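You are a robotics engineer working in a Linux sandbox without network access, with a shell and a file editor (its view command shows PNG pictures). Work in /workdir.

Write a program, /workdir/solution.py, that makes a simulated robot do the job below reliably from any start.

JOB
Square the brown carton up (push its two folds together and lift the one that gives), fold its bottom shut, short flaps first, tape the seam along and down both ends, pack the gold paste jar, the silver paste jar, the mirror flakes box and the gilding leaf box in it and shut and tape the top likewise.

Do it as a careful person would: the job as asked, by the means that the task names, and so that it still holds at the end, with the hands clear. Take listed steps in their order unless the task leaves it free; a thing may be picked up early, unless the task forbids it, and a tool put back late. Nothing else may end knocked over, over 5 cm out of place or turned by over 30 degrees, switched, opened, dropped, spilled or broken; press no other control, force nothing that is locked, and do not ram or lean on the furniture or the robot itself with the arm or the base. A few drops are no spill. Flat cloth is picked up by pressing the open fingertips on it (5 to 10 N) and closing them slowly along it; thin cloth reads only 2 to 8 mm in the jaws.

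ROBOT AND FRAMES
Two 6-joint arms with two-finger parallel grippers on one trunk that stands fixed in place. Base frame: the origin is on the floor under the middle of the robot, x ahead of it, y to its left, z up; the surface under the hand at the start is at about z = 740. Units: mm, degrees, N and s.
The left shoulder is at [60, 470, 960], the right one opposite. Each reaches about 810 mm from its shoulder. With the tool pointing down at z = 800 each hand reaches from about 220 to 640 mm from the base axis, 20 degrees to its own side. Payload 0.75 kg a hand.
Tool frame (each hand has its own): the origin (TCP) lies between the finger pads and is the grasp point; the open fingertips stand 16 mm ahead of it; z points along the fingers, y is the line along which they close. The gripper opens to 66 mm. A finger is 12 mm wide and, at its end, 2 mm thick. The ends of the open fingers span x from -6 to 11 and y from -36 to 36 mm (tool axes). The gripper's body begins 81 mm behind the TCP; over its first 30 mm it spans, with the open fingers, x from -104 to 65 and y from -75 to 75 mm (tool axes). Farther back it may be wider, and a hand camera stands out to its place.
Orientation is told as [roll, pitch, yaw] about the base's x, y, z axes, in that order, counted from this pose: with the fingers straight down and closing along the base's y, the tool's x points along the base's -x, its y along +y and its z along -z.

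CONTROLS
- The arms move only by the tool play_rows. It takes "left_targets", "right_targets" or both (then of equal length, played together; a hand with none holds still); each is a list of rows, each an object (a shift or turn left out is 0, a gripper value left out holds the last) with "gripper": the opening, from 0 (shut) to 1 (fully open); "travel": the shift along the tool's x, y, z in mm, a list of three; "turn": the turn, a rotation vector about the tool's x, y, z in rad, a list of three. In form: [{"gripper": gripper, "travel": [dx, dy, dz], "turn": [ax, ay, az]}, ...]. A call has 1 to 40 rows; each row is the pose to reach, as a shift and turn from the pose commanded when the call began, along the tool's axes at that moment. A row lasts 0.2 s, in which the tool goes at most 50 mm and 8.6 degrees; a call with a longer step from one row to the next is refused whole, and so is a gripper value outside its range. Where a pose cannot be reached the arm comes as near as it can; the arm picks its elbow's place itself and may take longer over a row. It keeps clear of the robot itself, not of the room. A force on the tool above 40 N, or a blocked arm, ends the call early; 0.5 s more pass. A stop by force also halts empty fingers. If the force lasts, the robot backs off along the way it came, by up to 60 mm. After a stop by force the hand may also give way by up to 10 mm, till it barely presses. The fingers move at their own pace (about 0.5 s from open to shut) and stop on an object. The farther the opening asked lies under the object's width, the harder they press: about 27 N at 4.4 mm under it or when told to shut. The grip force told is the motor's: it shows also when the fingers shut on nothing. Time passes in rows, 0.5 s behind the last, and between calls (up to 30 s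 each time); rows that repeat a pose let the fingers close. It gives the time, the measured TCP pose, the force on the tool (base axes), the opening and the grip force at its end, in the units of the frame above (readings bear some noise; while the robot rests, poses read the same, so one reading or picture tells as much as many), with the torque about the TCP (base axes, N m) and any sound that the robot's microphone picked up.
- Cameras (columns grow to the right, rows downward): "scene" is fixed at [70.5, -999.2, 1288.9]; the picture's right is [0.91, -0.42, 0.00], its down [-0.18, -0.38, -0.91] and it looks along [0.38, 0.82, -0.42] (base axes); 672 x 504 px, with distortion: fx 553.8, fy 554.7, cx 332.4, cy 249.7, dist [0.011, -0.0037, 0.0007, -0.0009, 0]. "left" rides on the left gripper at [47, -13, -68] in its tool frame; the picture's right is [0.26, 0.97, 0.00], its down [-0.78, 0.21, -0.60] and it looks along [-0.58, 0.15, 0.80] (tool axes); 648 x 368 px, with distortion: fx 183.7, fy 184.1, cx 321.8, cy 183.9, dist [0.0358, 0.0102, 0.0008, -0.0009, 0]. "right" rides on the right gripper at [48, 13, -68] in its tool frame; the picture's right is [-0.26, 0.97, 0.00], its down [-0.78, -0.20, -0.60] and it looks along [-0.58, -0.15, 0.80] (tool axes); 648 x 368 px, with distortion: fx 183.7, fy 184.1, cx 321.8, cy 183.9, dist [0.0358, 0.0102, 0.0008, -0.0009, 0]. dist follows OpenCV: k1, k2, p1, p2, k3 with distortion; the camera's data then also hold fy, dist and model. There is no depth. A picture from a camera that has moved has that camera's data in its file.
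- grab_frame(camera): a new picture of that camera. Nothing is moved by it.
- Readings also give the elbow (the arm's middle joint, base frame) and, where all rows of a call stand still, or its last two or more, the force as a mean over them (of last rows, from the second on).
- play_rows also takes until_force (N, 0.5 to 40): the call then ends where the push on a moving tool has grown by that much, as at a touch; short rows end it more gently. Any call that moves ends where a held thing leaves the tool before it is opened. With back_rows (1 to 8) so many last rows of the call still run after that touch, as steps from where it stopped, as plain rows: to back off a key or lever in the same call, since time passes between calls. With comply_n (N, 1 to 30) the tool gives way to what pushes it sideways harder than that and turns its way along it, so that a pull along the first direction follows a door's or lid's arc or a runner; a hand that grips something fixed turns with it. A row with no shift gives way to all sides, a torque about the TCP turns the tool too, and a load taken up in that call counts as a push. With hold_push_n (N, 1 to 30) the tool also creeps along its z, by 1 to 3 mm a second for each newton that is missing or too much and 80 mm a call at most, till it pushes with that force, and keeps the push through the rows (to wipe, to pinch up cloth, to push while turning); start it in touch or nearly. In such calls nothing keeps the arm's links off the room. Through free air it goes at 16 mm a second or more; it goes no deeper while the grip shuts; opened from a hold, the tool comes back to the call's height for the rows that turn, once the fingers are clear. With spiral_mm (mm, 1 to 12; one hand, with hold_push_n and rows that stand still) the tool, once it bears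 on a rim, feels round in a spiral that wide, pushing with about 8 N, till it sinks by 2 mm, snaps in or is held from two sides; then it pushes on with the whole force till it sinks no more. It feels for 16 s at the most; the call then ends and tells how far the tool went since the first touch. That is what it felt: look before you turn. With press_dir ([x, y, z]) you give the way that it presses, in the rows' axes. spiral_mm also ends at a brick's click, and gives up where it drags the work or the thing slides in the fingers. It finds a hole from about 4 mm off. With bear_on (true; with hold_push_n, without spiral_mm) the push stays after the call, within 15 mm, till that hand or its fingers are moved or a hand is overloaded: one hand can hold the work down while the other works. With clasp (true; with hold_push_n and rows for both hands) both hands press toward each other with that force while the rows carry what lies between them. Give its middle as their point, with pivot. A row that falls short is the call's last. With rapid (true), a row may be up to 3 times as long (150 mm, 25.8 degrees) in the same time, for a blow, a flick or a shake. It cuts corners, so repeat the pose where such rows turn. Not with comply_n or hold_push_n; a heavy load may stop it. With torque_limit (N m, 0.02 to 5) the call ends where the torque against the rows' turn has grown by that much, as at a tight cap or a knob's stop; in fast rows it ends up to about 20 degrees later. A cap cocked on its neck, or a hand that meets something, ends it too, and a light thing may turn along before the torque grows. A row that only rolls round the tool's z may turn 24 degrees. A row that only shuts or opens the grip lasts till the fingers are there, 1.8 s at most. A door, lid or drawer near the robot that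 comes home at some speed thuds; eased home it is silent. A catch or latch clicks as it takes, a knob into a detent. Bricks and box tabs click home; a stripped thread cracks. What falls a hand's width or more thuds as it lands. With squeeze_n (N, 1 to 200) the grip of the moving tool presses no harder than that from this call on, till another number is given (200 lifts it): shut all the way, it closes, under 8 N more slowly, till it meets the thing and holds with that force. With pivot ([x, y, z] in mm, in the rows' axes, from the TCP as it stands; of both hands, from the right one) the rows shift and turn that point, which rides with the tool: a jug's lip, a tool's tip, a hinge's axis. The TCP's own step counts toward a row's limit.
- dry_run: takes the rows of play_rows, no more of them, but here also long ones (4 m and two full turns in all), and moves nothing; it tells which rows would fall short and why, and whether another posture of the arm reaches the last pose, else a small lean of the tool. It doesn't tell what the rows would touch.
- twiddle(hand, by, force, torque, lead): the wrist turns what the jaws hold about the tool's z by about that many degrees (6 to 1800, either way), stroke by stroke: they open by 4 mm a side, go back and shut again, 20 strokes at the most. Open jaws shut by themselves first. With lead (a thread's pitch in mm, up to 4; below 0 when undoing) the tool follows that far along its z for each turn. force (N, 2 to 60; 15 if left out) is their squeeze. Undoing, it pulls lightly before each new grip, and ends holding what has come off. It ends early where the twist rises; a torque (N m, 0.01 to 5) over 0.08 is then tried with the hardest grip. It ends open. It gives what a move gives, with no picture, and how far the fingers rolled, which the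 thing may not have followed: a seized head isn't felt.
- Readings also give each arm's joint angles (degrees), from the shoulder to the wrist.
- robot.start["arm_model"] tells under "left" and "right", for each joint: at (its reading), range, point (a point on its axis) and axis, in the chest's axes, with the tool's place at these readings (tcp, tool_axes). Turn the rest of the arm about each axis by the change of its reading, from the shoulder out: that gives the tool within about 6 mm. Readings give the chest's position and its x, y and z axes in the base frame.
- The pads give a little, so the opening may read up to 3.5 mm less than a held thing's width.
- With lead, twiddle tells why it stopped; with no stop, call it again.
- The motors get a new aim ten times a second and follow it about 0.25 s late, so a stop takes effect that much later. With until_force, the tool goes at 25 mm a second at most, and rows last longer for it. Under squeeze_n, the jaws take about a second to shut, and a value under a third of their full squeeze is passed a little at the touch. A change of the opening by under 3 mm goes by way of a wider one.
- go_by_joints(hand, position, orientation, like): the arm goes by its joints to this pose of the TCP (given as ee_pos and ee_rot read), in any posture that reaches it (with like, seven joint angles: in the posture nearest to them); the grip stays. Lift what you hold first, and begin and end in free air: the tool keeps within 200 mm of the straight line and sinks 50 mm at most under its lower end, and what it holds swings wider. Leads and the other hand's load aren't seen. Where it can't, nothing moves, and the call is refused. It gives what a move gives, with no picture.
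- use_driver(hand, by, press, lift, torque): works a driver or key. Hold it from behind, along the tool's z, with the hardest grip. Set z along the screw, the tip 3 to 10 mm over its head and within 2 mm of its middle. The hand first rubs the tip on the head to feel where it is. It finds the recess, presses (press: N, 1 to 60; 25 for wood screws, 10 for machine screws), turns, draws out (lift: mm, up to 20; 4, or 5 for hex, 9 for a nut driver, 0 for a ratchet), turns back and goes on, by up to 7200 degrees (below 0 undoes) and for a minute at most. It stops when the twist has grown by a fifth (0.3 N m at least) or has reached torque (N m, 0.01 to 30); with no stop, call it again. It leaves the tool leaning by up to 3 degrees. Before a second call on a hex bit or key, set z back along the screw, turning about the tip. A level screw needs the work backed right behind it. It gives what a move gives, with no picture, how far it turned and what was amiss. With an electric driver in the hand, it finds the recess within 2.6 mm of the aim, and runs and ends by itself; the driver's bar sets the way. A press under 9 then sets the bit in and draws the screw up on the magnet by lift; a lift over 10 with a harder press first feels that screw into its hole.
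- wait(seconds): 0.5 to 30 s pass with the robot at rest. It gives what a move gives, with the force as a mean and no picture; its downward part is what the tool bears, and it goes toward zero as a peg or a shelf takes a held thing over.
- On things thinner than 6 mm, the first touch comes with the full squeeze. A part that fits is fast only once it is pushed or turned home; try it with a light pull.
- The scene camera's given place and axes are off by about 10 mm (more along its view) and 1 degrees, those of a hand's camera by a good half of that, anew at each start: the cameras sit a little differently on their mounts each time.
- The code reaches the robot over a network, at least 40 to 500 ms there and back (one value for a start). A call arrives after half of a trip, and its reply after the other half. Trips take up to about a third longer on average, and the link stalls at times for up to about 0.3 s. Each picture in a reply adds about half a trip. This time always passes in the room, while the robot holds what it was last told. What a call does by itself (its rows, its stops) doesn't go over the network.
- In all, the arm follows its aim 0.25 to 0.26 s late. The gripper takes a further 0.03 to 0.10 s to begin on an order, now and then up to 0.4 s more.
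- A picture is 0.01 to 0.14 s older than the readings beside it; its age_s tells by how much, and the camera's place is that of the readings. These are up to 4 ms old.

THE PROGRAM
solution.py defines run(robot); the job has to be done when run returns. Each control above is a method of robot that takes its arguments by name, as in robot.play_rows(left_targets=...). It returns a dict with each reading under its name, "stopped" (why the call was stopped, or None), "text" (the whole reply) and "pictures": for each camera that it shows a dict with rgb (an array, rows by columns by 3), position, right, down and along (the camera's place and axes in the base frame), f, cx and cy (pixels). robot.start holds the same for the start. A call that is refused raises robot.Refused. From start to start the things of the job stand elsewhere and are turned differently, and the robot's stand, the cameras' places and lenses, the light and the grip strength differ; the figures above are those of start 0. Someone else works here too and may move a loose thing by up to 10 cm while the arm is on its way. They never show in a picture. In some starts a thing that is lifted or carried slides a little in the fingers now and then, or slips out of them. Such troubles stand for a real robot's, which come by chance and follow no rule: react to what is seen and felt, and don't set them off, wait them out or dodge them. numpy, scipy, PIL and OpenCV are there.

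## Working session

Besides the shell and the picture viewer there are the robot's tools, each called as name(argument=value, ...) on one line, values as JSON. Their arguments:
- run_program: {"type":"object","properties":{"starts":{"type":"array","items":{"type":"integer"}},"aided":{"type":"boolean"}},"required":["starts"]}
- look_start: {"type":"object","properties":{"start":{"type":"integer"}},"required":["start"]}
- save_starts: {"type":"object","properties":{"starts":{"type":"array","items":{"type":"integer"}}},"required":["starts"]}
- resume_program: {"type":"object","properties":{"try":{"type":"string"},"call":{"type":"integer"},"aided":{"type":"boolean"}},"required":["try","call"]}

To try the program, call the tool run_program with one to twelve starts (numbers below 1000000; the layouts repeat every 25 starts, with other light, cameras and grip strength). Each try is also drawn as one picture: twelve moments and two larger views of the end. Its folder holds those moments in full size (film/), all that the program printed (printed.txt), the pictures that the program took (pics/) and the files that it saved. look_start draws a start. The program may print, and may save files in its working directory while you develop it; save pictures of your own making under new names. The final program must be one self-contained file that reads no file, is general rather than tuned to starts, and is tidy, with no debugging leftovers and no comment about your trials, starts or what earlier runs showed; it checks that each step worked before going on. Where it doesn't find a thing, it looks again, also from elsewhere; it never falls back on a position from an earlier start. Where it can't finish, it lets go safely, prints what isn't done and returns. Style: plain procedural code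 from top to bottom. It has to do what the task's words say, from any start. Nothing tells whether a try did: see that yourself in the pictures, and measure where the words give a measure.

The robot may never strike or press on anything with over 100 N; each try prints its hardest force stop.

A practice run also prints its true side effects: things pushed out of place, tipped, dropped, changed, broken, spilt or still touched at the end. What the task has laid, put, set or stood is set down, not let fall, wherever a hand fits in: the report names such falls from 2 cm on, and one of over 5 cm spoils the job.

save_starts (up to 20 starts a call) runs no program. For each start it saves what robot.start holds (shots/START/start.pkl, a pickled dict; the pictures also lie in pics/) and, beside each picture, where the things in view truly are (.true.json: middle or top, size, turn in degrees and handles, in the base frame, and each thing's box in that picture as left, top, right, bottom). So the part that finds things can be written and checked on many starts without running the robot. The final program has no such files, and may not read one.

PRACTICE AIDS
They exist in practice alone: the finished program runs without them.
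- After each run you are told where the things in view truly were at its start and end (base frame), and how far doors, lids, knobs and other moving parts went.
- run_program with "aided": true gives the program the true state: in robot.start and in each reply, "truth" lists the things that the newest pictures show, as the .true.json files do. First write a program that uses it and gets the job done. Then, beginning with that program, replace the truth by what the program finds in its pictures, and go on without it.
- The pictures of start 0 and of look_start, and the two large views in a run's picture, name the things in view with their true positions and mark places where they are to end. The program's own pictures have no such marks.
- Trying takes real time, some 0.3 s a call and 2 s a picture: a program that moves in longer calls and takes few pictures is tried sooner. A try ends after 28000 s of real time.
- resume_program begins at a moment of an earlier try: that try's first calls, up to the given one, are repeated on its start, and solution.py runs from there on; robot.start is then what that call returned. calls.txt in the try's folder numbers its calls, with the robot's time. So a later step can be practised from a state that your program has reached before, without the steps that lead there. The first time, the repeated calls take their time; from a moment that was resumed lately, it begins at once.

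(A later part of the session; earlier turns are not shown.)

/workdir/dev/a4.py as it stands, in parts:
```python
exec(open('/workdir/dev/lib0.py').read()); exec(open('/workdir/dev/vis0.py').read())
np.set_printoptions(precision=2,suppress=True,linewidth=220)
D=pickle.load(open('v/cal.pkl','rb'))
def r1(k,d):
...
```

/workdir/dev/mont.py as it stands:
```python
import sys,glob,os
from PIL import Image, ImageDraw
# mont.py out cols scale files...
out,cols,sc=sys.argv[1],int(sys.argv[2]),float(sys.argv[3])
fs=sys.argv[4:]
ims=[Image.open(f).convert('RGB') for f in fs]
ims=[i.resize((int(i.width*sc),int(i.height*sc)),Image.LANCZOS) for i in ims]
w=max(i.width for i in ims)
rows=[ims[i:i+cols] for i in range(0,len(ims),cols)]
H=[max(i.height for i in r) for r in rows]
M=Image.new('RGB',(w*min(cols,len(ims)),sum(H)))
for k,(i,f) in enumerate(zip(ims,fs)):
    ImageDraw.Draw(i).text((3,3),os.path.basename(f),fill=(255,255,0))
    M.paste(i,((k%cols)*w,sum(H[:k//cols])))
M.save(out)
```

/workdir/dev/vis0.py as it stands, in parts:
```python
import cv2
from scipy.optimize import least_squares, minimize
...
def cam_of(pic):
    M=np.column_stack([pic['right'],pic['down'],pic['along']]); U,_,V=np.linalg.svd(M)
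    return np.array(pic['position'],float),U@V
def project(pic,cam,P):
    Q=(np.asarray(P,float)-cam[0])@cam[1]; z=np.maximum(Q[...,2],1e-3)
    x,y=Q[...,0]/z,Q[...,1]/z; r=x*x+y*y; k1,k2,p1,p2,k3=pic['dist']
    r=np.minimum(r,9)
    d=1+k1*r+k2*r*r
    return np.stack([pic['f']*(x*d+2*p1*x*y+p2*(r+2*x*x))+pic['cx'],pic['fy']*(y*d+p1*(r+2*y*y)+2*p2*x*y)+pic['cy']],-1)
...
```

```bash
cd /workdir; cat > dev/arm.py <<'EOF'
import cv2
import numpy as np
from scipy.ndimage import map_coordinates
from scipy.optimize import least_squares
from scipy.spatial.transform import Rotation as Rot

X, Y, Z = np.eye(3)
TABLE = 740.0
SIDE = {"left": -1, "right": 1}
DOWN = np.diag([-1.0, 1.0, -1.0])
FLANGE = np.array([[0, 0, 1.0], [0, 1, 0], [-1, 0, 0]])
HAND = 199.744
Q_MIN = np.array([-175, -104, 2, -175, -105, -175.0])
Q_MAX = np.array([175, 70, 178, 175, 126, 175.0])
# Degrees per N m of weight: unseen flex, servo droop; then the friction's dead band.
FLEX = np.array([0, 0.05, 0.04, 0.2, 0.1, 0])
DROOP = np.array([0, 0.185, 0.12, 0.6, 0.25, 0])
STICK = np.array([0.13, 0.55, 0.42, 0.1, 0.2, 0.15])
STICK_LOAD = np.array([0, 0.08, 0, 0, 0, 0])

S = {}


def vec(*a):
    return np.array(a, float)


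def unit(v):
    return np.asarray(v, float) / np.linalg.norm(v)


def rot(axis, deg):
    return cv2.Rodrigues(np.asarray(axis, float) * np.radians(deg))[0]


def turn_of(R):
    return Rot.from_matrix(R).as_rotvec(degrees=True)


def wrap(a, period=360):
    return (a + period / 2) % period - period / 2


def frame(z, y):
    """Tool axes with the fingers along z and closing as nearly along y as can be."""
    z = unit(z)
    y = unit(y - z * (z @ y))
    return np.column_stack([np.cross(y, z), y, z])


def compose(a, b):
    return a[0] + a[1] @ b[0], a[1] @ b[1]


def inverse(a):
    return -a[1].T @ a[0], a[1].T


def nudge(a, x):
    return a[0] + x[:3], rot(x[3:6], 1) @ a[1]


def between(a, b, t):
    return a[0] + (b[0] - a[0]) * t, a[1] @ rot(turn_of(a[1].T @ b[1]), t)


def shoulder(hand):
    return vec(60, -470 * SIDE[hand], 960)


def chain(hand, q):
    """Tool pose, elbow, wrist and joint axes at the joint angles q."""
    s = SIDE[hand]
    R = rot(Z, s * q[0]) @ rot(Y, q[1])
    elbow = shoulder(hand) + R @ vec(59.55, 0, 300)
    R = R @ rot(Y, q[2] - 90)
    wrist = elbow + 300 * R[:, 0]
    axes = [s * Z, R[:, 1], R[:, 1], s * R[:, 0]]
    R = R @ rot(X, s * q[3]) @ rot(Y, q[4])
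    axes += [R[:, 1], s * R[:, 0]]
    R = R @ rot(X, s * q[5])
    return (wrist + HAND * R[:, 0], R @ FLANGE), elbow, wrist, np.array(axes)


def fk(hand, q):
    return chain(hand, q)[0]


def weight_torque(hand, q):
    (p, R), elbow, wrist, axes = chain(hand, q)
    base = shoulder(hand)
    kg, at = S["load"][hand]
    parts = [(0.79, base + 0.74 * (elbow - base), 2), (0.74, elbow + 0.57 * (wrist - elbow), 3),
             (0.81, p + R @ vec(-20, 0, -110), 6), (kg, p + R @ at, 6)]
    joints = np.array([base, base, elbow, wrist, wrist, wrist])
    torque = np.zeros(6)
    for mass, c, n in parts:
        arm = c - joints[:n]
        torque[:n] += mass * 9.81e-3 * (arm[:, 0] * axes[:n, 1] - arm[:, 1] * axes[:n, 0])
    return torque


def ik(hand, pose, near=None):
    """Joint angles for a tool pose (elbow up), or None where it is out of reach."""
    s = SIDE[hand]
    w = pose[0] - HAND * pose[1][:, 2] - shoulder(hand)
    d, upper = np.linalg.norm(w), np.hypot(59.55, 300)
    if not 20 < d < upper + 300:
        return None
    waist, rise = np.degrees([np.arctan2(w[1], w[0]), np.arcsin(w[2] / d)])
    q1 = 90 - rise - np.degrees(np.arccos((upper**2 + d * d - 300**2) / (2 * upper * d)) + np.arctan2(59.55, 300))
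    dip = np.degrees(np.arccos((300**2 + d * d - upper**2) / (600 * d))) - rise
    M = (rot(Z, waist) @ rot(Y, dip)).T @ pose[1] @ FLANGE.T
    a, b, c = np.degrees([np.arctan2(M[1, 0], -M[2, 0]), np.arccos(np.clip(M[0, 0], -1, 1)), np.arctan2(M[0, 1], M[0, 2])])
    ways = [vec(s * waist, q1, dip - q1 + 90, wrap(s * a + f), k * b, wrap(s * c + f)) for f, k in ((0, 1), (180, -1))]
    return ways[0] if near is None else min(ways, key=lambda q: np.abs(q - near).sum())


def read_pose(hand):
    r = S["last"]
    return vec(*r[hand + "_ee_pos"]), Rot.from_euler("xyz", r[hand + "_ee_rot"], degrees=True).as_matrix() @ DOWN


def read_joints(hand):
    told = np.delete(vec(*S["last"][hand + "_joint angles"]), 2)
    fine = ik(hand, read_pose(hand), told)
    return fine if fine is not None and np.abs(fine - told).max() < 0.5 else told


def true_joints(hand):
    q = read_joints(hand)
    return q + S["offset"][hand] + FLEX * weight_torque(hand, q)


def tool(hand):
    return fk(hand, true_joints(hand))


def aim(hand):
    return fk(hand, S["aim"][hand])


def width(hand):
    return S["last"][hand + "_gripper_width"]


def resync(hand):
    q = read_joints(hand)
    S["sent"][hand] = fk(hand, q - 0.45 * DROOP * weight_torque(hand, q))
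    S["aim"][hand] = true_joints(hand)
    S["lean"][hand] = np.zeros(6)
    S["trim"][hand] = np.zeros(6)


def begin(robot):
    S.update(robot=robot, last=robot.start, sent={}, aim={}, lean={}, trim={}, grip={h: 1.0 for h in SIDE},
             offset={h: np.zeros(6) for h in SIDE}, mount={h: np.zeros(6) for h in ("left", "right", "scene")},
             load={h: (0.0, np.zeros(3)) for h in SIDE})
    for hand in SIDE:
        resync(hand)


def command(hand, q):
    """The pose to ask for so that the soft, sticky joints come to rest at q."""
    S["lean"][hand] = np.clip(S["lean"][hand] + (q - S["aim"][hand]) / 0.12, -1, 1)
    S["aim"][hand] = q
    torque = weight_torque(hand, q)
    ahead = S["lean"][hand] * (STICK + STICK_LOAD * np.abs(torque))
    return fk(hand, q - S["offset"][hand] - (FLEX + DROOP) * torque + ahead + S["trim"][hand])


def steps(a, b, mm, deg):
    return max(np.linalg.norm(b[0] - a[0]) / mm, np.linalg.norm(turn_of(a[1].T @ b[1])) / deg)


def play(paths, grip=None, **options):
    """Play joint paths, one row for each entry. Tells whether they ran to their end."""
    S["grip"].update(grip or {})
    count = max(map(len, paths.values()))
    asked = {h: [S["sent"][h]] for h in paths}
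    for k in range(count):
        new = {h: command(h, path[min(k, len(path) - 1)]) for h, path in paths.items()}
        n = int(max(steps(asked[h][-1], new[h], 49, 8.4) for h in paths)) + 1
        for h in paths:
            asked[h] += [between(asked[h][-1], new[h], (i + 1) / n) for i in range(n)]
    for first in range(1, len(asked[h]), 40):
        rows = {}
        for h in paths:
            moves = [compose(inverse(S["sent"][h]), p) for p in asked[h][first:first + 40]]
            rows[h + "_targets"] = [{"gripper": S["grip"][h], "travel": p.tolist(), "turn": np.radians(turn_of(R)).tolist()}
                                    for p, R in moves]
        S["last"] = S["robot"].play_rows(**rows, **options)
        for h in paths:
            S["sent"][h] = asked[h][first:first + 40][-1]
        if S["last"]["stopped"]:
            for h in paths:
                resync(h)
            return False
    return True


class Trouble(Exception):
    pass


def solve(hand, poses, q=None):
    q = S["aim"][hand] if q is None else q
    path = []
    for pose in poses:
        q = ik(hand, pose, q)
        if q is None or (q < Q_MIN + 2).any() or (q > Q_MAX - 2).any():
            raise Trouble(f"the {hand} hand can't reach {np.round(pose[0])} {q}")
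        path.append(q)
    return path


def move(goals, mm=30, deg=7, grip=None, **options):
    """Straight moves of one or both hands, at mm and deg a row."""
    n = int(max(steps(aim(h), g, mm, deg) for h, g in goals.items())) + 1
    return play({h: solve(h, [between(aim(h), g, (k + 1) / n) for k in range(n)]) for h, g in goals.items()}, grip, **options)


def swing_path(hand, goal, q0):
    """Joint path through free air: the wrist turns by its joints while the fingertips keep to a line."""
    q1, p0 = ik(hand, goal), fk(hand, q0)[0]
    if q1 is None:
        raise Trouble(f"the {hand} hand can't reach {np.round(goal[0])}")
    n = int(max(np.abs(q1 - q0).max() / 7.5, np.linalg.norm(goal[0] - p0) / 42)) + 1
    path = []
    for t in np.arange(1, n + 1) / n:
        q = q0 + (q1 - q0) * t
        low = p0[2] + (goal[0][2] - p0[2]) * t - fk(hand, q)[0][2]
        reach = np.linalg.norm((fk(hand, q)[0] - shoulder(hand))[:2])
        q[1] -= np.degrees(max(low, 0) / reach)
        path.append(q)
    return path


def swing(goals, grip=None):
    return play({h: swing_path(h, g, S["aim"][h]) for h, g in goals.items()}, grip)


def hold(hands, rows=1, grip=None, **options):
    return play({h: [S["aim"][h]] * rows for h in hands}, grip, **options)


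def jaws(hand, opening, **options):
    hold([hand], 2, {hand: opening}, **options)
    return width(hand)


def settle(*hands, within=1.5):
    """In free air: creep on until the hands are where they were sent."""
    for _ in range(3):
        off = [h for h in hands if np.linalg.norm(tool(h)[0] - aim(h)[0]) > within]
        if not off:
            return
        for h in off:
            miss = S["aim"][h] - true_joints(h)
            stuck = miss * S["lean"][h] > 0
            S["trim"][h] = np.clip(np.where(stuck, S["trim"][h] + 0.8 * miss, 0.5 * S["trim"][h] + 0.3 * miss), -1.5, 1.5)
            S["lean"][h] = np.where(np.abs(miss) > 0.08, np.sign(miss), S["lean"][h])
        hold(off)
EOF
cat > dev/dbg.py <<'EOF'
import pickle, time, sys, traceback, copy
np.set_printoptions(precision=1, suppress=True, linewidth=220)
LOG=[]; OUT=open('out.txt','w'); NC=[0]; STATES={}
def P(*a): print(*a,file=OUT,flush=True)
def truth(r=None):
    return {t['name'].replace('brown carton ', ''): t for t in (r or S['last']).get('truth',[])}
def tstr():
    T=truth(); s=''
    for n in ['brown carton','red tape gun']:
        if n in T: s+=f"{n[-3:]}{[int(x) for x in T[n]['centre']]} y{T[n]['yaw']:.0f} t{T[n]['tilt']} "
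    if 'left wall' in T: s+=f"wall {T['left wall']['now']:.0f} "
    elif 'right wall' in T: s+=f"wall {T['right wall']['now']:.0f} "
    elif 'back wall' in T: s+=f"wall {180-T['back wall']['now']:.0f} "
    for e in('bottom','top'):
        s+=e[0].upper()+':'+','.join(f"{w[0]}{T[f'{w} {e} flap']['now']:.0f}" for w in('left','right','front','back') if f'{w} {e} flap' in T)+' '
    return s
def rep(tag,*hands):
    r=S['last']; s=f"#{NC[0]} {r['time_s']:.0f}s {tag}: "
    for h in hands: s+=f"{h[0].upper()} {tool(h)[0].round()} e{tool(h)[0]-aim(h)[0]} F{vec(*r[h+'_contact_force']).round()} w{width(h)} "
    extra={k:v for k,v in r.items() if k not in('text','time_s','truth','pictures','arm_model') and not k.startswith(('left_','right_','chest')) and 'joints allow' not in k and v}
    P(s+tstr(),extra or '')
def shot(cam,tag=''):
    pic=S['robot'].grab_frame(camera=cam)['pictures'][cam]
    keep(cam,pic,tag); return pic
def keep(cam,pic,tag=''):
    LOG.append(dict(tag=tag,cam=cam,pic=pic,r={k:v for k,v in S['last'].items() if k not in('text','pictures')},n=NC[0],S=copy.deepcopy({k:v for k,v in S.items() if k in('offset','mount','load','grip')})))
    cv2.imwrite(f's{NC[0]:03d}_{cam}_{tag}.png',pic['rgb'][...,::-1])
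class Spy:
    def __init__(s,r): s.r=r; s.start=r.start; s.Refused=r.Refused
    def __getattr__(s,n):
        def f(**k):
            STATES[NC[0]]=copy.deepcopy({k:v for k,v in S.items() if k not in('robot','last','views')})
            x=getattr(s.r,n)(**k); NC[0]+=1
            if x.get('stopped'): P(f'#{NC[0]} STOPPED',x['stopped'])
            return x
        return f
def restore(run,call):
    S.update(pickle.load(open(f'/workdir/runs/{run}/states.pkl','rb'))[call]); NC[0]=call
def run(robot):
    begin(Spy(robot)); t=time.time()
    try: experiment()
    except Exception: P(traceback.format_exc()); print('EXC')
    STATES[NC[0]]=copy.deepcopy({k:v for k,v in S.items() if k not in('robot','last','views')})
    pickle.dump(LOG,open('log.pkl','wb')); pickle.dump(STATES,open('states.pkl','wb')); P('real',round(time.time()-t))
def usecal(n):
    c=pickle.load(open('/workdir/v/cals.pkl','rb'))
    for h in SIDE: S['offset'][h],S['mount'][h]=c[n,h]
EOF
cat > dev/a6.py <<'EOF'
import pickle
exec(open('/workdir/dev/vis0.py').read().replace('import cv2','import cv2, numpy as np')); exec(open('/workdir/dev/arm.py').read())
np.set_printoptions(precision=2,suppress=True,linewidth=220)
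S['load']={h:(0,np.zeros(3)) for h in SIDE}
D=pickle.load(open('v/cal.pkl','rb')); out={}
def gn(res,x,it=8,sc=.5,npri=0):
    for k in range(it):
        r=res(x); J=np.array([(res(x+e*1e-3)-r)/1e-3 for e in np.eye(len(x))]).T
        w=1/np.sqrt(1+(r/(sc*max(1,8/2**k)))**2); w[len(r)-npri:]=1
        x=x-np.linalg.lstsq(J*w[:,None],r*w,rcond=None)[0]
    return x,np.linalg.inv((J*w[:,None]).T@(J*w[:,None]))
for run in sorted({d['run'] for d in D}):
    G=[d for d in D if d['run']==run and len(d['P'])>70 and d['med']<.6]
    for g in G:
        S['last']=g['r']; h=g['h']; g['mt']=compose(inverse(read_pose(h)),cam_of(g['pic'])); g['qq']=read_joints(h); g['tau']=weight_torque(h,g['qq'])
    c0=np.concatenate([g['P'] for g in G]).mean(0)
    sg=np.r_[([1,1,1,3,3,3]+[6]*3+[.7]*3)*2,[5]*4,[.3]*4,1,1,1,.3]
    def res(x):
        out=[]
        for g in G:
            o=x[:12] if g['h']=='left' else x[12:24]; m=x[24:28]; Pl=g['Pl']
            cam=compose(fk(g['h'],g['qq']+o[:6]+np.r_[0,x[28:32],0]*g['tau']),nudge(g['mt'],o[6:]))
            P=g['P']+g['N']*(m[0]*(np.abs(np.abs(Pl[:,1])-110.5)<.01)+m[1]*(np.abs(Pl[:,1])==115)+m[2]*(Pl[:,0]==238.5)+m[3]*(Pl[:,0]==-97))[:,None]
            P=(P-c0)@rot(Z,x[35]).T+c0+x[32:35]
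            out.append(((project(g['pic'],cam,P)-g['m'])*g['n']).sum(1))
        return np.concatenate(out+[x/sg*.7])
    x,C=gn(res,np.zeros(36),npri=36)
    print(run,np.median(np.abs(res(x))),'\n',x[:12],'\n',x[12:24],'\n model',x[24:28],'flex',x[28:32].round(3).tolist(),'carton',x[32:])
    n=int(run[14:]); out[n,'left']=(x[:6],x[6:12]); out[n,'right']=(x[12:18],x[18:24])
pickle.dump(out,open('v/cals.pkl','wb'))
EOF
time python3 dev/a6.py
```

```text
runs/004_start10 0.16193838439863964 
 [-0.21 -0.09 -0.08  0.34 -0.01  2.59  1.41 -0.46 -0.77 -0.91  0.   -0.16] 
 [ 0.54 -0.3   0.06 -1.84 -0.51 -1.44 -8.11 -3.08  4.55  0.1  -0.09  0.13] 
 model [ 3.37  2.03 -0.18  0.27] flex [0.018, -0.029, 0.003, 0.051] carton [ 2.6   0.36  0.99 -0.12]
runs/004_start19 0.20391636360561816 
 [ -0.43   0.27  -0.21  -0.16   2.22  -2.37 -10.12   3.55   0.62   0.23  -0.15   0.11] 
 [ 0.84  0.31 -0.85 -1.46  1.44  2.59 -4.93 -2.2  -0.2  -0.19 -0.42  0.24] 
 model [3.46 2.15 0.02 0.62] flex [0.001, -0.002, 0.036, -0.002] carton [-2.35  2.22  0.99  0.37]
runs/004_start7 0.19315573562514637 
 [-1.08 -0.15 -0.03  2.83 -0.37 -0.72 -0.48 -0.03 -0.81  0.16  0.47  0.08] 
 [-0.82 -0.67  0.77  1.77 -1.23  1.85 -2.83 -4.78 -0.26 -0.12 -0.24  0.1 ] 
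 model [ 3.4   1.71 -0.62  0.01] flex [0.033, -0.044, -0.142, -0.106] carton [ 3.89  0.74  0.44 -0.03]
real	0m8.264s
user	0m10.729s
sys	0m0.096s
```

```bash
cd /workdir; cat > dev/a7.py <<'EOF'
src=open('/workdir/dev/a6.py').read().split("for run in sorted")[0]; exec(src)
sig=dict(off=[1,1,1,3,3,3],mount=[6]*3+[.7]*3,sag=[1e-4,.3,.3,1,1,1],bl=[.5]*6,base=[5]*3+[1]*3,gain=[2]*6,tilt=[1,1],shift=[5]*3)
for keys in (['gain'],['bl'],['base'],['gain','sag'],['gain','sag','base','bl']):
 keys=['off','mount']+keys; print()
 for run in sorted({d['run'] for d in D}):
  for h in SIDE:
    G=[d for d in D if d['run']==run and len(d['P'])>70 and d['med']<.6 and d['h']==h]
    for g in G:
        S['last']=g['r']; g['mt']=compose(inverse(read_pose(h)),cam_of(g['pic'])); g['qq']=read_joints(h); g['tau']=weight_torque(h,g['qq']); Pl=g['Pl']
        g['P2']=g['P']+g['N']*(3.4*(np.abs(np.abs(Pl[:,1])-110.5)<.01)+2*(np.abs(Pl[:,1])==115)-.3*(Pl[:,0]==238.5))[:,None]
        g['ln']=np.clip((g['qc']+DROOP*g['tau']-g['qq'])/(STICK+STICK_LOAD*abs(g['tau'])),-1,1)
    sg=np.concatenate([sig[k] for k in keys])
    def un(x):
        o={k:np.zeros(len(v)) for k,v in sig.items()}; i=0
        for k in keys: o[k]=x[i:i+len(sig[k])]; i+=len(sig[k])
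        return o
    def res(x):
        out=[]; o=un(x); s0=shoulder(h); Rb=rot(o['base'][3:],1)
        for g in G:
            t=compose((s0-Rb@s0+o['base'][:3],Rb),fk(h,g['qq']+o['off']+o['sag']*g['tau']+o['bl']*g['ln']+o['gain']*(g['qq']-vec(25,25,90,40,70,0))/100))
            out.append(((project(g['pic'],compose(t,nudge(g['mt'],o['mount'])),g['P2'])-g['m'])*g['n']).sum(1))
        return np.concatenate(out+[x/sg*.7])
    x,C=gn(res,np.zeros(len(sg)),npri=len(sg)); o=un(x)
    print(run[14:],h,'%.3f'%np.median(np.abs(res(x))),*[f'{k}{o[k]}' for k in keys[2:]])
EOF
time python3 dev/a7.py
```

```text
10 left 0.178 gain[0.05 0.27 0.02 0.01 0.05 0.05]
10 right 0.162 gain[ 0.65  0.51  0.06 -0.21 -0.03  0.05]
19 left 0.252 gain[-0.49 -0.16  0.21  0.05  0.07 -0.09]
19 right 0.186 gain[-0.09 -0.66 -0.37 -0.24 -0.24 -0.05]
7 left 0.184 gain[0.3  0.56 0.15 0.02 0.15 0.12]
7 right 0.224 gain[ 0.68  0.98  0.2  -0.06  0.31  0.04]

10 left 0.181 bl[-0.    0.01 -0.    0.01  0.    0.04]
10 right 0.277 bl[ 0.03  0.07  0.02 -0.07  0.01 -0.07]
19 left 0.252 bl[-0.01 -0.06 -0.    0.01 -0.01  0.11]
19 right 0.226 bl[-0.01 -0.04 -0.01 -0.01 -0.01 -0.01]
7 left 0.227 bl[-0.    0.02  0.   -0.   -0.02  0.11]
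7 right 0.326 bl[ 0.02  0.11  0.05  0.01  0.06 -0.09]

10 left 0.138 base[-6.12 -0.63 -3.43 -0.22 -0.61  0.15]
10 right 0.165 base[-2.14 -0.89  0.57 -0.17  0.05  0.35]
19 left 0.162 base[ 5.61  0.23 -2.18 -0.19 -0.57 -0.02]
19 right 0.146 base[ 1.56  1.63  0.62 -0.29  0.55  0.19]
7 left 0.158 base[-3.35  2.12 -2.21 -0.35 -0.31  0.43]
7 right 0.165 base[-3.65 -2.59  2.8   0.03 -0.08 -0.32]

10 left 0.172 gain[ 0.05  0.13  0.29 -0.05  0.16  0.03] sag[ 0.    0.06  0.04  0.12  0.22 -0.03]
10 right 0.156 gain[ 0.6   1.29  0.13 -0.07  0.1   0.01] sag[ 0.   -0.07  0.04  0.21  0.21 -0.79]
19 left 0.240 gain[-0.5   0.08  0.2  -0.03  0.03 -0.1 ] sag[ 0.   -0.03  0.06 -0.08 -0.06  0.12]
19 right 0.175 gain[-0.09  0.31 -0.33 -0.18 -0.17 -0.05] sag[ 0.   -0.09  0.03  0.14  0.13  1.14]
7 left 0.178 gain[0.3  0.64 0.08 0.11 0.1  0.12] sag[ 0.   -0.02  0.    0.05 -0.08  0.2 ]
7 right 0.230 gain[ 0.67  1.1   0.2  -0.13  0.38  0.06] sag[-0.   -0.01 -0.04 -0.02  0.22  0.55]

10 left 0.134 gain[-0.06 -0.27 -0.02 -0.02  0.02 -0.03] sag[-0.    0.03 -0.01  0.    0.09 -0.  ] base[-6.42 -0.67 -3.42 -0.29 -0.61  0.15] bl[ 0.01 -0.01  0.    0.01  0.    0.01]
10 right 0.147 gain[0.3  0.14 0.04 0.05 0.05 0.01] sag[-0.    0.01 -0.01  0.05  0.09 -0.15] base[-1.61 -0.52  0.18 -0.12  0.03  0.34] bl[ 0.    0.    0.02 -0.01  0.01  0.01]
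19 left 0.156 gain[ 0.01 -0.07 -0.07  0.08  0.   -0.01] sag[ 0.    0.01 -0.04  0.07 -0.    0.32] base[ 5.74 -0.35 -2.51 -0.16 -0.55 -0.01] bl[-0.   -0.01  0.02 -0.    0.   -0.  ]
19 right 0.144 gain[-0.12  0.79 -0.33  0.12 -0.31 -0.  ] sag[ 0.   -0.13 -0.04 -0.2  -0.21  0.54] base[ 0.4   1.66 -0.1  -0.38  0.68  0.17] bl[-0.01 -0.01 -0.01 -0.02  0.03  0.  ]
7 left 0.153 gain[ 0.12  0.21 -0.06  0.06 -0.01 -0.03] sag[-0.   -0.01 -0.02 -0.08 -0.08 -0.57] base[-2.86  1.47 -3.5  -0.29 -0.3   0.44] bl[0.01 0.01 0.01 0.01 0.01 0.06]
7 right 0.155 gain[ 0.03 -0.09  0.06  0.18  0.1  -0.01] sag[ 0.    0.   -0.05  0.2   0.16 -0.13] base[-3.51 -3.05  3.52  0.09 -0.08 -0.3 ] bl[ 0.02  0.02  0.01  0.01  0.01 -0.02]
real	0m19.588s
user	0m37.903s
sys	0m0.088s
```

```bash
cd /workdir; python3 - <<'EOF'
s=open('dev/arm.py').read()
s=s.replace("# Degrees per N m of weight: unseen flex, servo droop; then the friction's dead band.\nFLEX = np.array([0, 0.05, 0.04, 0.2, 0.1, 0])\n","# The servos' droop in degrees per N m of weight, and the dead band of their friction.\n")
s=s.replace("""    q = read_joints(hand)
    return q + S["offset"][hand] + FLEX * weight_torque(hand, q)
""","""    return read_joints(hand) + S["offset"][hand]


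def pose_at(hand, q):
    return compose(S["base"][hand], fk(hand, q))


def joints_for(hand, pose, near=None):
    return ik(hand, compose(inverse(S["base"][hand]), pose), near)
""")
s=s.replace("return fk(hand, true_joints(hand))","return pose_at(hand, true_joints(hand))").replace('return fk(hand, S["aim"][hand])','return pose_at(hand, S["aim"][hand])')
s=s.replace("(FLEX + DROOP)","DROOP").replace("q = ik(hand, pose, q)","q = joints_for(hand, pose, q)").replace("q1, p0 = ik(hand, goal), fk(hand, q0)[0]","q1, p0 = joints_for(hand, goal), pose_at(hand, q0)[0]").replace("* t - fk(hand, q)[0][2]","* t - pose_at(hand, q)[0][2]")
s=s.replace("load={h: (0.0, np.zeros(3)) for h in SIDE})","load={h: (0.0, np.zeros(3)) for h in SIDE}, base={h: (np.zeros(3), np.eye(3)) for h in SIDE})")
open('dev/arm.py','w').write(s)
s=open('dev/a7.py').read()
s=s.replace("(['gain'],['bl'],['base'],['gain','sag'],['gain','sag','base','bl'])","(['base'],)")+"""    Rb=rot(o['base'][3:],1); s0=shoulder(h); out[int(run[14:]),h]=(o['off'],o['mount'],(s0-Rb@s0+o['base'][:3],Rb))
pickle.dump(out,open('v/cals.pkl','wb'))
"""
open('dev/a8.py','w').write(s)
s=open('dev/dbg.py').read().replace("S['offset'][h],S['mount'][h]=c[n,h]","S['offset'][h],S['mount'][h],S['base'][h]=c[n,h]; resync(h)").replace("('offset','mount','load','grip')","('offset','mount','load','grip','base')")
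open('dev/dbg.py','w').write(s)
EOF
python3 dev/a8.py >/dev/null
cat > dev/cam.py <<'EOF'


def told_camera(pic):
    U, _, V = np.linalg.svd(np.column_stack([pic["right"], pic["down"], pic["along"]]))
    return vec(*pic["position"]), U @ V


def view_of(name, pic):
    view = dict(pic, name=name, seat=told_camera(pic))
    if name in SIDE:
        view.update(q=read_joints(name), seat=compose(inverse(read_pose(name)), view["seat"]), width=width(name))
    return view


def camera(view):
    name = view["name"]
    seat = nudge(view["seat"], S["mount"][name])
    return compose(pose_at(name, view["q"] + S["offset"][name]), seat) if name in SIDE else seat


def project(view, points, cam=None):
    p, R = cam or camera(view)
    c = (np.asarray(points, float) - p) @ R
    x, y = np.moveaxis(c[..., :2] / np.maximum(c[..., 2:], 1e-3), -1, 0)
    k1, k2, p1, p2 = view["dist"][:4]
    r = np.minimum(x * x + y * y, 9)
    x, y = np.clip(x, -9, 9), np.clip(y, -9, 9)
    d = 1 + k1 * r + k2 * r * r
    return np.stack([view["f"] * (x * d + 2 * p1 * x * y + p2 * (r + 2 * x * x)) + view["cx"],
                     view["fy"] * (y * d + p1 * (r + 2 * y * y) + 2 * p2 * x * y) + view["cy"]], -1)


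def rays(view, pixels):
    K = np.array([[view["f"], 0, view["cx"]], [0, view["fy"], view["cy"]], [0, 0, 1]])
    xy = cv2.undistortPointsIter(np.asarray(pixels, float).reshape(-1, 1, 2), K, vec(*view["dist"]), None, None, (3, 30, 1e-5))
    return np.c_[xy[:, 0], np.ones(len(xy))] @ camera(view)[1].T


def on_level(view, pixels, z):
    d, p = rays(view, pixels), camera(view)[0]
    return p + d * ((z - p[2]) / d[:, 2:])


def sample(image, pixels):
    return map_coordinates(image, [pixels[..., 1], pixels[..., 0]], order=1, mode="nearest")


def in_picture(view, pixels, margin=3):
    return ((pixels > margin) & (pixels < vec(*view["rgb"].shape[1::-1]) - 1 - margin)).all(-1)
EOF
cat > dev/e3.py <<'EOF'
def gun_exp():
    usecal(19); g=truth()['red tape gun']; G=(vec(*g['centre']),rot(Z,g['yaw']))
    swing({'left':(vec(330,300,1000),DOWN)})
    for gx,z in [(150,850),(60,900),(-40,900)]:
        R=G[1]@rot(Y,18)@DOWN
        swing({'right':(G[0]*vec(1,1,0)+G[1]@vec(gx,0,z),R)}); rep('look','right'); shot('right')
    for el in (90,):
        R=G[1]@rot(Y,el-90)@DOWN; p=G[0]+G[1]@vec(-50,-17.3,0)
        swing({'right':(p-70*R[:,2],R)}); rep('above','right'); settle('right'); rep('settled','right')
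        move({'right':(p,R)},mm=15); rep('down','right'); settle('right'); rep('settled','right'); shot('right')
        jaws('right',0); rep('shut','right')
        S['load']['right']=(0.3,vec(-60,0,0))
        move({'right':(p+150*Z,R)},mm=15); rep('up','right'); shot('right'); shot('scene')
        hold(['right'],15); rep('held','right'); P(S['last']['right_ft_torque'])
def box_exp():
    usecal(7); T=truth(); c=vec(*T['brown carton']['centre']); u=unit((vec(*T['back wall']['pivot'])-c)*vec(1,1,0)); v=np.cross(Z,u); c[2]=740
    W=lambda a,b,z:c+a*u+b*v+z*Z
    RL=frame(u*np.cos(np.radians(45))-Z*np.sin(np.radians(45)),v); RR=frame(-Z,-v)
    swing({'left':(W(-115,0,90),RL),'right':(W(262,0,90),RR)}); rep('above','left','right')
    move({'left':(W(-117,0,23),RL),'right':(W(262,0,19),RR)},mm=15); rep('down','left','right'); settle('left','right'); rep('set','left','right')
    shot('left'); shot('right'); shot('scene')
    def at(a): return W(100+141*np.cos(np.radians(a))+9,0,max(18,3+141*np.sin(np.radians(a))+2)),RR
    move({'right':at(2)},mm=4); rep('touch','left','right')
    a0=2
    for a1 in (12,25,45,70,90,105):
        play({'right':solve('right',[at(a) for a in np.linspace(a0,a1,7)[1:]])}); a0=a1; rep(f'a{a1}','left','right')
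        if a1 in(25,90): shot('scene')
    move({'right':(at(105)[0]+u*110,RR)},mm=10); rep('released','right'); shot('scene')
    hold(['right'],25); rep('later')
def experiment():
    gun_exp() if truth()['brown carton']['centre'][0]>400 else box_exp()
EOF
cat > dev/mk.sh <<'EOF'
#!/bin/bash
cd /workdir/dev; cat arm.py cam.py ${@:2} dbg.py $1 > ../solution.py; python3 -m py_compile ../solution.py
EOF
chmod +x dev/mk.sh; dev/mk.sh e3.py
```

```text
(no output)
```

run_program(starts=[7,19], aided=true)

```text
start 7: the program ran to its end; ended at 29 s after 18 calls; force stops 0; side effects: kit silver is still touched; picture: runs/005_start7/film.png
truly, at the start (base frame, mm): brown carton middle [355.0, -29.0, 742.0], turned -97.0 degrees; gold paste jar middle [338.0, 167.0, 758.0], turned 19.0 degrees; brown carton inside top [315.0, -24.0, 813.0], turned -97.0 degrees; silver paste jar middle [446.0, 137.0, 758.0], turned -123.0 degrees; mirror flakes box middle [610.0, 169.0, 757.0], turned 85.0 degrees; gilding leaf box middle [431.0, 245.0, 754.0], turned -179.0 degrees; brown carton left wall middle [358.0, 1.0, 748.0], turned to 2.0 degrees (shut 90.0, open 0.0); brown carton left bottom flap middle [281.0, 10.0, 748.0], turned to 0.0 degrees (shut 90.0, open 0.0); brown carton front bottom flap middle [274.0, -19.0, 742.0], turned to 0.0 degrees (shut 90.0, open 0.0); brown carton left top flap middle [435.0, -8.0, 748.0], turned to 0.0 degrees (shut 90.0, open 0.0); brown carton front top flap middle [435.0, -38.0, 742.0], turned to 0.0 degrees (shut 90.0, open 0.0); brown carton back wall middle [338.0, -167.0, 751.0], turned to 178.0 degrees (shut 90.0, open 0.0); brown carton back bottom flap middle [257.0, -158.0, 751.0], turned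 to 0.0 degrees (shut 90.0, open 0.0); brown carton back top flap middle [419.0, -177.0, 751.0], turned to 0.0 degrees (shut 90.0, open 0.0)
truly, at the end (base frame, mm): brown carton middle [355.0, -29.0, 742.0], turned -97.0 degrees; gold paste jar middle [338.0, 167.0, 758.0], turned 19.0 degrees; brown carton inside top [315.0, -24.0, 813.0], turned -97.0 degrees; silver paste jar middle [446.0, 137.0, 758.0], turned -123.0 degrees; mirror flakes box middle [610.0, 169.0, 757.0], turned 85.0 degrees; gilding leaf box middle [431.0, 245.0, 754.0], turned -179.0 degrees; brown carton left wall middle [358.0, 1.0, 748.0], turned to 2.0 degrees (shut 90.0, open 0.0); brown carton left top flap middle [435.0, -8.0, 748.0], turned to 0.0 degrees (shut 90.0, open 0.0); brown carton left bottom flap middle [281.0, 10.0, 748.0], turned to 0.0 degrees (shut 90.0, open 0.0); brown carton back wall middle [338.0, -167.0, 751.0], turned to 178.0 degrees (shut 90.0, open 0.0); brown carton front top flap middle [435.0, -38.0, 742.0], turned to 0.0 degrees (shut 90.0, open 0.0); brown carton front bottom flap middle [274.0, -19.0, 742.0], turned to 0.0 degrees (shut 90.0, open 0.0); brown carton back top flap middle [419.0, -177.0, 751.0], turned to 0.0 degrees (shut 90.0, open 0.0); brown carton back bottom flap middle [257.0, -158.0, 751.0], turned to 0.0 degrees (shut 90.0, open 0.0); red tape gun middle [428.0, -451.0, 769.0], turned 19.0 degrees
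truly, parts that move: brown carton left wall turns from 90 (shut) to 0 (open) degrees: 2 at the start, 2 to 2 on the way, 2 at the end; brown carton left bottom flap turns from 90 (shut) to 0 (open) degrees: 0 at the start, 0 to 0 on the way, 0 at the end; brown carton front bottom flap turns from 90 (shut) to 0 (open) degrees: 0 at the start, 0 to 0 on the way, 0 at the end; brown carton left top flap turns from 90 (shut) to 0 (open) degrees: 0 at the start, 0 to 0 on the way, 0 at the end; brown carton front top flap turns from 90 (shut) to 0 (open) degrees: 0 at the start, 0 to 0 on the way, 0 at the end; brown carton back wall turns from 90 (shut) to 0 (open) degrees: 178 at the start, 178 to 178 on the way, 178 at the end; brown carton back bottom flap turns from 90 (shut) to 0 (open) degrees: 0 at the start, 0 to 0 on the way, 0 at the end; brown carton back top flap turns from 90 (shut) to 0 (open) degrees: 0 at the start, 0 to 0 on the way, 0 at the end

start 19: the program ran to its end; ended at 20 s after 17 calls; force stops 0; side effects: kit gun is still touched; picture: runs/005_start19/film.png
truly, at the start (base frame, mm): brown carton middle [446.0, -75.0, 742.0], turned -84.0 degrees; gold paste jar middle [464.0, 104.0, 758.0], turned -72.0 degrees; brown carton inside top [406.0, -80.0, 813.0], turned -84.0 degrees; silver paste jar middle [322.0, 161.0, 758.0], turned 116.0 degrees; mirror flakes box middle [536.0, 230.0, 757.0], turned -18.0 degrees; gilding leaf box middle [639.0, 115.0, 754.0], turned 107.0 degrees; brown carton left bottom flap middle [365.0, -54.0, 748.0], turned to 0.0 degrees (shut 90.0, open 0.0); brown carton front bottom flap middle [365.0, -84.0, 742.0], turned to 0.0 degrees (shut 90.0, open 0.0); brown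 carton left wall middle [442.0, -46.0, 748.0], turned to 2.0 degrees (shut 90.0, open 0.0); brown carton back bottom flap middle [380.0, -223.0, 751.0], turned to 0.0 degrees (shut 90.0, open 0.0); brown carton back wall middle [461.0, -215.0, 751.0], turned to 178.0 degrees (shut 90.0, open 0.0); brown carton right bottom flap middle [387.0, -253.0, 744.0], turned to -0.0 degrees (shut 90.0, open 0.0); brown carton left top flap middle [519.0, -37.0, 748.0], turned to 0.0 degrees (shut 90.0, open 0.0); brown carton front top flap middle [527.0, -67.0, 742.0], turned to 0.0 degrees (shut 90.0, open 0.0); brown carton back top flap middle [542.0, -206.0, 751.0], turned to 0.0 degrees (shut 90.0, open 0.0); red tape gun middle [429.0, -413.0, 769.0], turned 18.0 degrees
truly, at the end (base frame, mm): brown carton middle [446.0, -75.0, 742.0], turned -84.0 degrees; gold paste jar middle [464.0, 104.0, 758.0], turned -72.0 degrees; brown carton inside top [406.0, -80.0, 813.0], turned -84.0 degrees; silver paste jar middle [322.0, 161.0, 758.0], turned 116.0 degrees; mirror flakes box middle [536.0, 230.0, 757.0], turned -18.0 degrees; gilding leaf box middle [639.0, 115.0, 754.0], turned 107.0 degrees; red tape gun middle [426.0, -416.0, 880.0], turned 17.0 degrees; brown carton right bottom flap middle [387.0, -253.0, 744.0], turned to -0.0 degrees (shut 90.0, open 0.0); brown carton right wall middle [464.0, -245.0, 744.0], turned to 2.0 degrees (shut 90.0, open 0.0); brown carton back bottom flap middle [380.0, -223.0, 751.0], turned to 0.0 degrees (shut 90.0, open 0.0); brown carton back wall middle [461.0, -215.0, 751.0], turned to 178.0 degrees (shut 90.0, open 0.0); mirror ring middle [430.0, -695.0, 744.0], turned -90.0 degrees; brown carton back top flap middle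 [542.0, -206.0, 751.0], turned to 0.0 degrees (shut 90.0, open 0.0); carton leaflet middle [717.0, -564.0, 873.0], turned -88.0 degrees; brown carton front bottom flap middle [365.0, -84.0, 742.0], turned to 0.0 degrees (shut 90.0, open 0.0); brown carton left bottom flap middle [365.0, -54.0, 748.0], turned to 0.0 degrees (shut 90.0, open 0.0)
truly, parts that move: brown carton left bottom flap turns from 90 (shut) to 0 (open) degrees: 0 at the start, 0 to 0 on the way, 0 at the end; brown carton front bottom flap turns from 90 (shut) to 0 (open) degrees: 0 at the start, 0 to 0 on the way, 0 at the end; brown carton left wall turns from 90 (shut) to 0 (open) degrees: 2 at the start, 2 to 2 on the way, 2 at the end; brown carton back bottom flap turns from 90 (shut) to 0 (open) degrees: 0 at the start, 0 to 0 on the way, 0 at the end; brown carton back wall turns from 90 (shut) to 0 (open) degrees: 178 at the start, 178 to 178 on the way, 178 at the end; brown carton right bottom flap turns from 90 (shut) to 0 (open) degrees: -0 at the start, -0 to -0 on the way, -0 at the end; brown carton left top flap turns from 90 (shut) to 0 (open) degrees: 0 at the start, 0 to 0 on the way, 0 at the end; brown carton front top flap turns from 90 (shut) to 0 (open) degrees: 0 at the start, 0 to 0 on the way, 0 at the end
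```

```bash
cd /workdir/runs; cat 005*/out.txt; python3 ../dev/mont.py ../v/a.png 3 0.9 005_start7/s*.png 005_start19/s*scene*.png
```

```text
#2 4s look: R [ 573. -363.  855.] e[1.1 3.6 5.1] F[-17.  -4.  -1.] w66.0 ton[446, -75, 742] y-84 t0 gun[429, -413, 769] y18 t0 wall 2 B:r-0,f0,b0 T:l0,f0,b0  
#4 6s look: R [ 488. -394.  904.] e[2.  0.2 4.1] F[11.  2. -0.] w66.0 ton[446, -75, 742] y-84 t0 gun[429, -413, 769] y18 t0 wall 2 B:r-0,b0 T:r-0,f0,b0  
#6 7s look: R [ 393. -425.  903.] e[2.2 0.3 2.8] F[ 9.  2. -0.] w66.0 ton[446, -75, 742] y-84 t0 gun[429, -413, 769] y18 t0 wall 2 B:r-0,f0,b0 T:r-0,b0  
#8 9s above: R [ 388. -444.  842.] e[1.1 1.  2.7] F[ 8.  1. -3.] w66.0 ton[446, -75, 742] y-84 t0 gun[429, -413, 769] y18 t0 wall 2 B:r-0,f0,b0 T:r-0,b0  
#9 10s settled: R [ 387. -444.  839.] e[0.3 0.6 0.5] F[3. 0. 4.] w66.0 ton[446, -75, 742] y-84 t0 gun[429, -413, 769] y18 t0 wall 2 B:r-0,f0,b0 T:r-0,b0  
#10 12s down: R [ 387. -443.  770.] e[0.4 1.5 1. ] F[ 3. -0.  2.] w66.0 ton[446, -75, 742] y-84 t0 gun[429, -413, 769] y18 t0 wall 2 B:r-0,f0,b0 T:r-0,b0  
#11 12s settled: R [ 387. -444.  768.] e[-0.2  0.9 -0.8] F[-7. -1.  2.] w66.0 ton[446, -75, 742] y-84 t0 gun[429, -413, 769] y18 t0 wall 2 B:r-0,f0,b0 T:r-0,b0  
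#13 14s shut: R [ 387. -444.  768.] e[ 0.1  1.  -0.8] F[-6. -0.  4.] w21.6 ton[446, -75, 742] y-84 t0 gun[429, -412, 769] y17 t0 wall 2 B:l0,r-0,f0,b0 T:b0  
#14 16s up: R [ 387. -446.  915.] e[-0.1 -1.3 -4.2] F[  1.   0. -10.] w21.6 ton[446, -75, 742] y-84 t0 gun[425, -416, 878] y17 t40 wall 2 B:l0,r-0,f0,b0 T:b0  
#17 20s held: R [ 387. -446.  917.] e[ 0.7 -1.3 -2. ] F[ 1. -0. -9.] w21.6 ton[446, -75, 742] y-84 t0 gun[426, -416, 880] y17 t39 wall 2 B:l0,r-0,f0,b0 T:b0  
[-0.1, 0.04, -0.03]
real 20
#1 5s above: L [369.  84. 834.] e[-0.  -1.1  3.6] F[ 0. -1.  2.] w65.9 R [ 324. -288.  833.] e[0.8 1.3 3.3] F[ 6.  4. -2.] w65.9 ton[355, -29, 742] y-97 t0 gun[428, -451, 769] y19 t0 wall 2 B:l0,f0,b0 T:l0,f0,b0  
#2 7s down: L [371.  85. 766.] e[ 1.4 -1.9  2.7] F[-5.  4.  3.] w65.9 R [ 325. -289.  762.] e[1.4 0.6 3.3] F[2. 1. 2.] w65.9 ton[355, -29, 742] y-97 t0 gun[428, -451, 769] y19 t0 wall 2 B:l0,f0,b0 T:l0,f0,b0  
#3 8s set: L [369.  87. 764.] e[ 0.3 -0.3  0.8] F[ 0. -2.  3.] w65.9 R [ 322. -288.  759.] e[-0.9  0.7  0.2] F[-5. -4.  2.] w65.9 ton[355, -29, 742] y-97 t0 gun[428, -451, 769] y19 t0 wall 2 B:l0,f0,b0 T:l0,f0,b0  
#7 10s touch: L [369.  87. 763.] e[-0.  -0.   0.5] F[ 1. -1.  3.] w65.9 R [ 324. -277.  757.] e[-0.6  0.5 -0.7] F[-4. -3.  2.] w65.9 ton[355, -29, 742] y-97 t0 gun[428, -451, 769] y19 t0 wall 2 B:l0,f0,b0 T:l0,f0,b0  
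#8 11s a12: L [369.  87. 763.] e[-0.2  0.1  0.4] F[ 0. -1.  4.] w65.9 R [ 326. -273.  775.] e[0.5 1.2 0.2] F[-2. -2. -5.] w65.9 ton[355, -29, 742] y-97 t0 gun[428, -451, 769] y19 t0 wall 2 B:l0,f0,b0 T:l0,f0,b0  
#9 13s a25: L [369.  87. 763.] e[-0.2  0.2  0.4] F[ 1. -2.  4.] w65.9 R [ 326. -264.  804.] e[-0.1  0.3 -0.1] F[-1. -1. -6.] w65.9 ton[355, -29, 742] y-97 t0 gun[428, -451, 769] y19 t0 wall 2 B:l0,f0,b0 T:l0,f0,b0  
#11 15s a45: L [369.  87. 763.] e[-0.3  0.2  0.3] F[-0. -1.  5.] w65.9 R [ 330. -236.  844.] e[ 0.5  0.2 -0.3] F[-1. -1. -6.] w65.9 ton[355, -29, 742] y-97 t0 gun[428, -451, 769] y19 t0 wall 2 B:l0,f0,b0 T:l0,f0,b0  
#12 17s a70: L [369.  87. 763.] e[-0.3  0.2  0.3] F[ 0. -1.  6.] w65.9 R [ 337. -185.  877.] e[ 1.4 -0.3 -0.4] F[-5. -6. -1.] w65.9 ton[355, -29, 742] y-97 t0 gun[428, -451, 769] y19 t0 wall 2 B:l0,f0,b0 T:l0,f0,b0  
#13 19s a90: L [369.  87. 763.] e[-0.3  0.2  0.3] F[ 0. -1.  5.] w65.9 R [ 343. -138.  886.] e[ 0.8 -0.4 -0. ] F[-5. -7. -1.] w65.9 ton[355, -29, 742] y-97 t0 gun[428, -451, 769] y19 t0 wall 2 B:l0,f0,b0 T:l0,f0,b0  
#15 21s a105: L [369.  87. 763.] e[-0.4  0.3  0.3] F[ 0. -1.  6.] w65.9 R [ 347. -101.  881.] e[ 0.8  0.3 -0. ] F[-6. -8. -1.] w65.9 ton[355, -29, 742] y-97 t0 gun[428, -451, 769] y19 t0 wall 2 B:l0,f0,b0 T:l0,f0,b0  
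#16 24s released: R [ 334. -209.  881.] e[ 1.1  0.9 -0.4] F[ 6.  6. -2.] w65.9 ton[355, -29, 742] y-97 t0 gun[428, -451, 769] y19 t0 wall 2 B:l0,f0,b0 T:l0,f0,b0  
#18 29s later: ton[355, -29, 742] y-97 t0 gun[428, -451, 769] y19 t0 wall 2 B:l0,f0,b0 T:l0,f0,b0  
real 26
```

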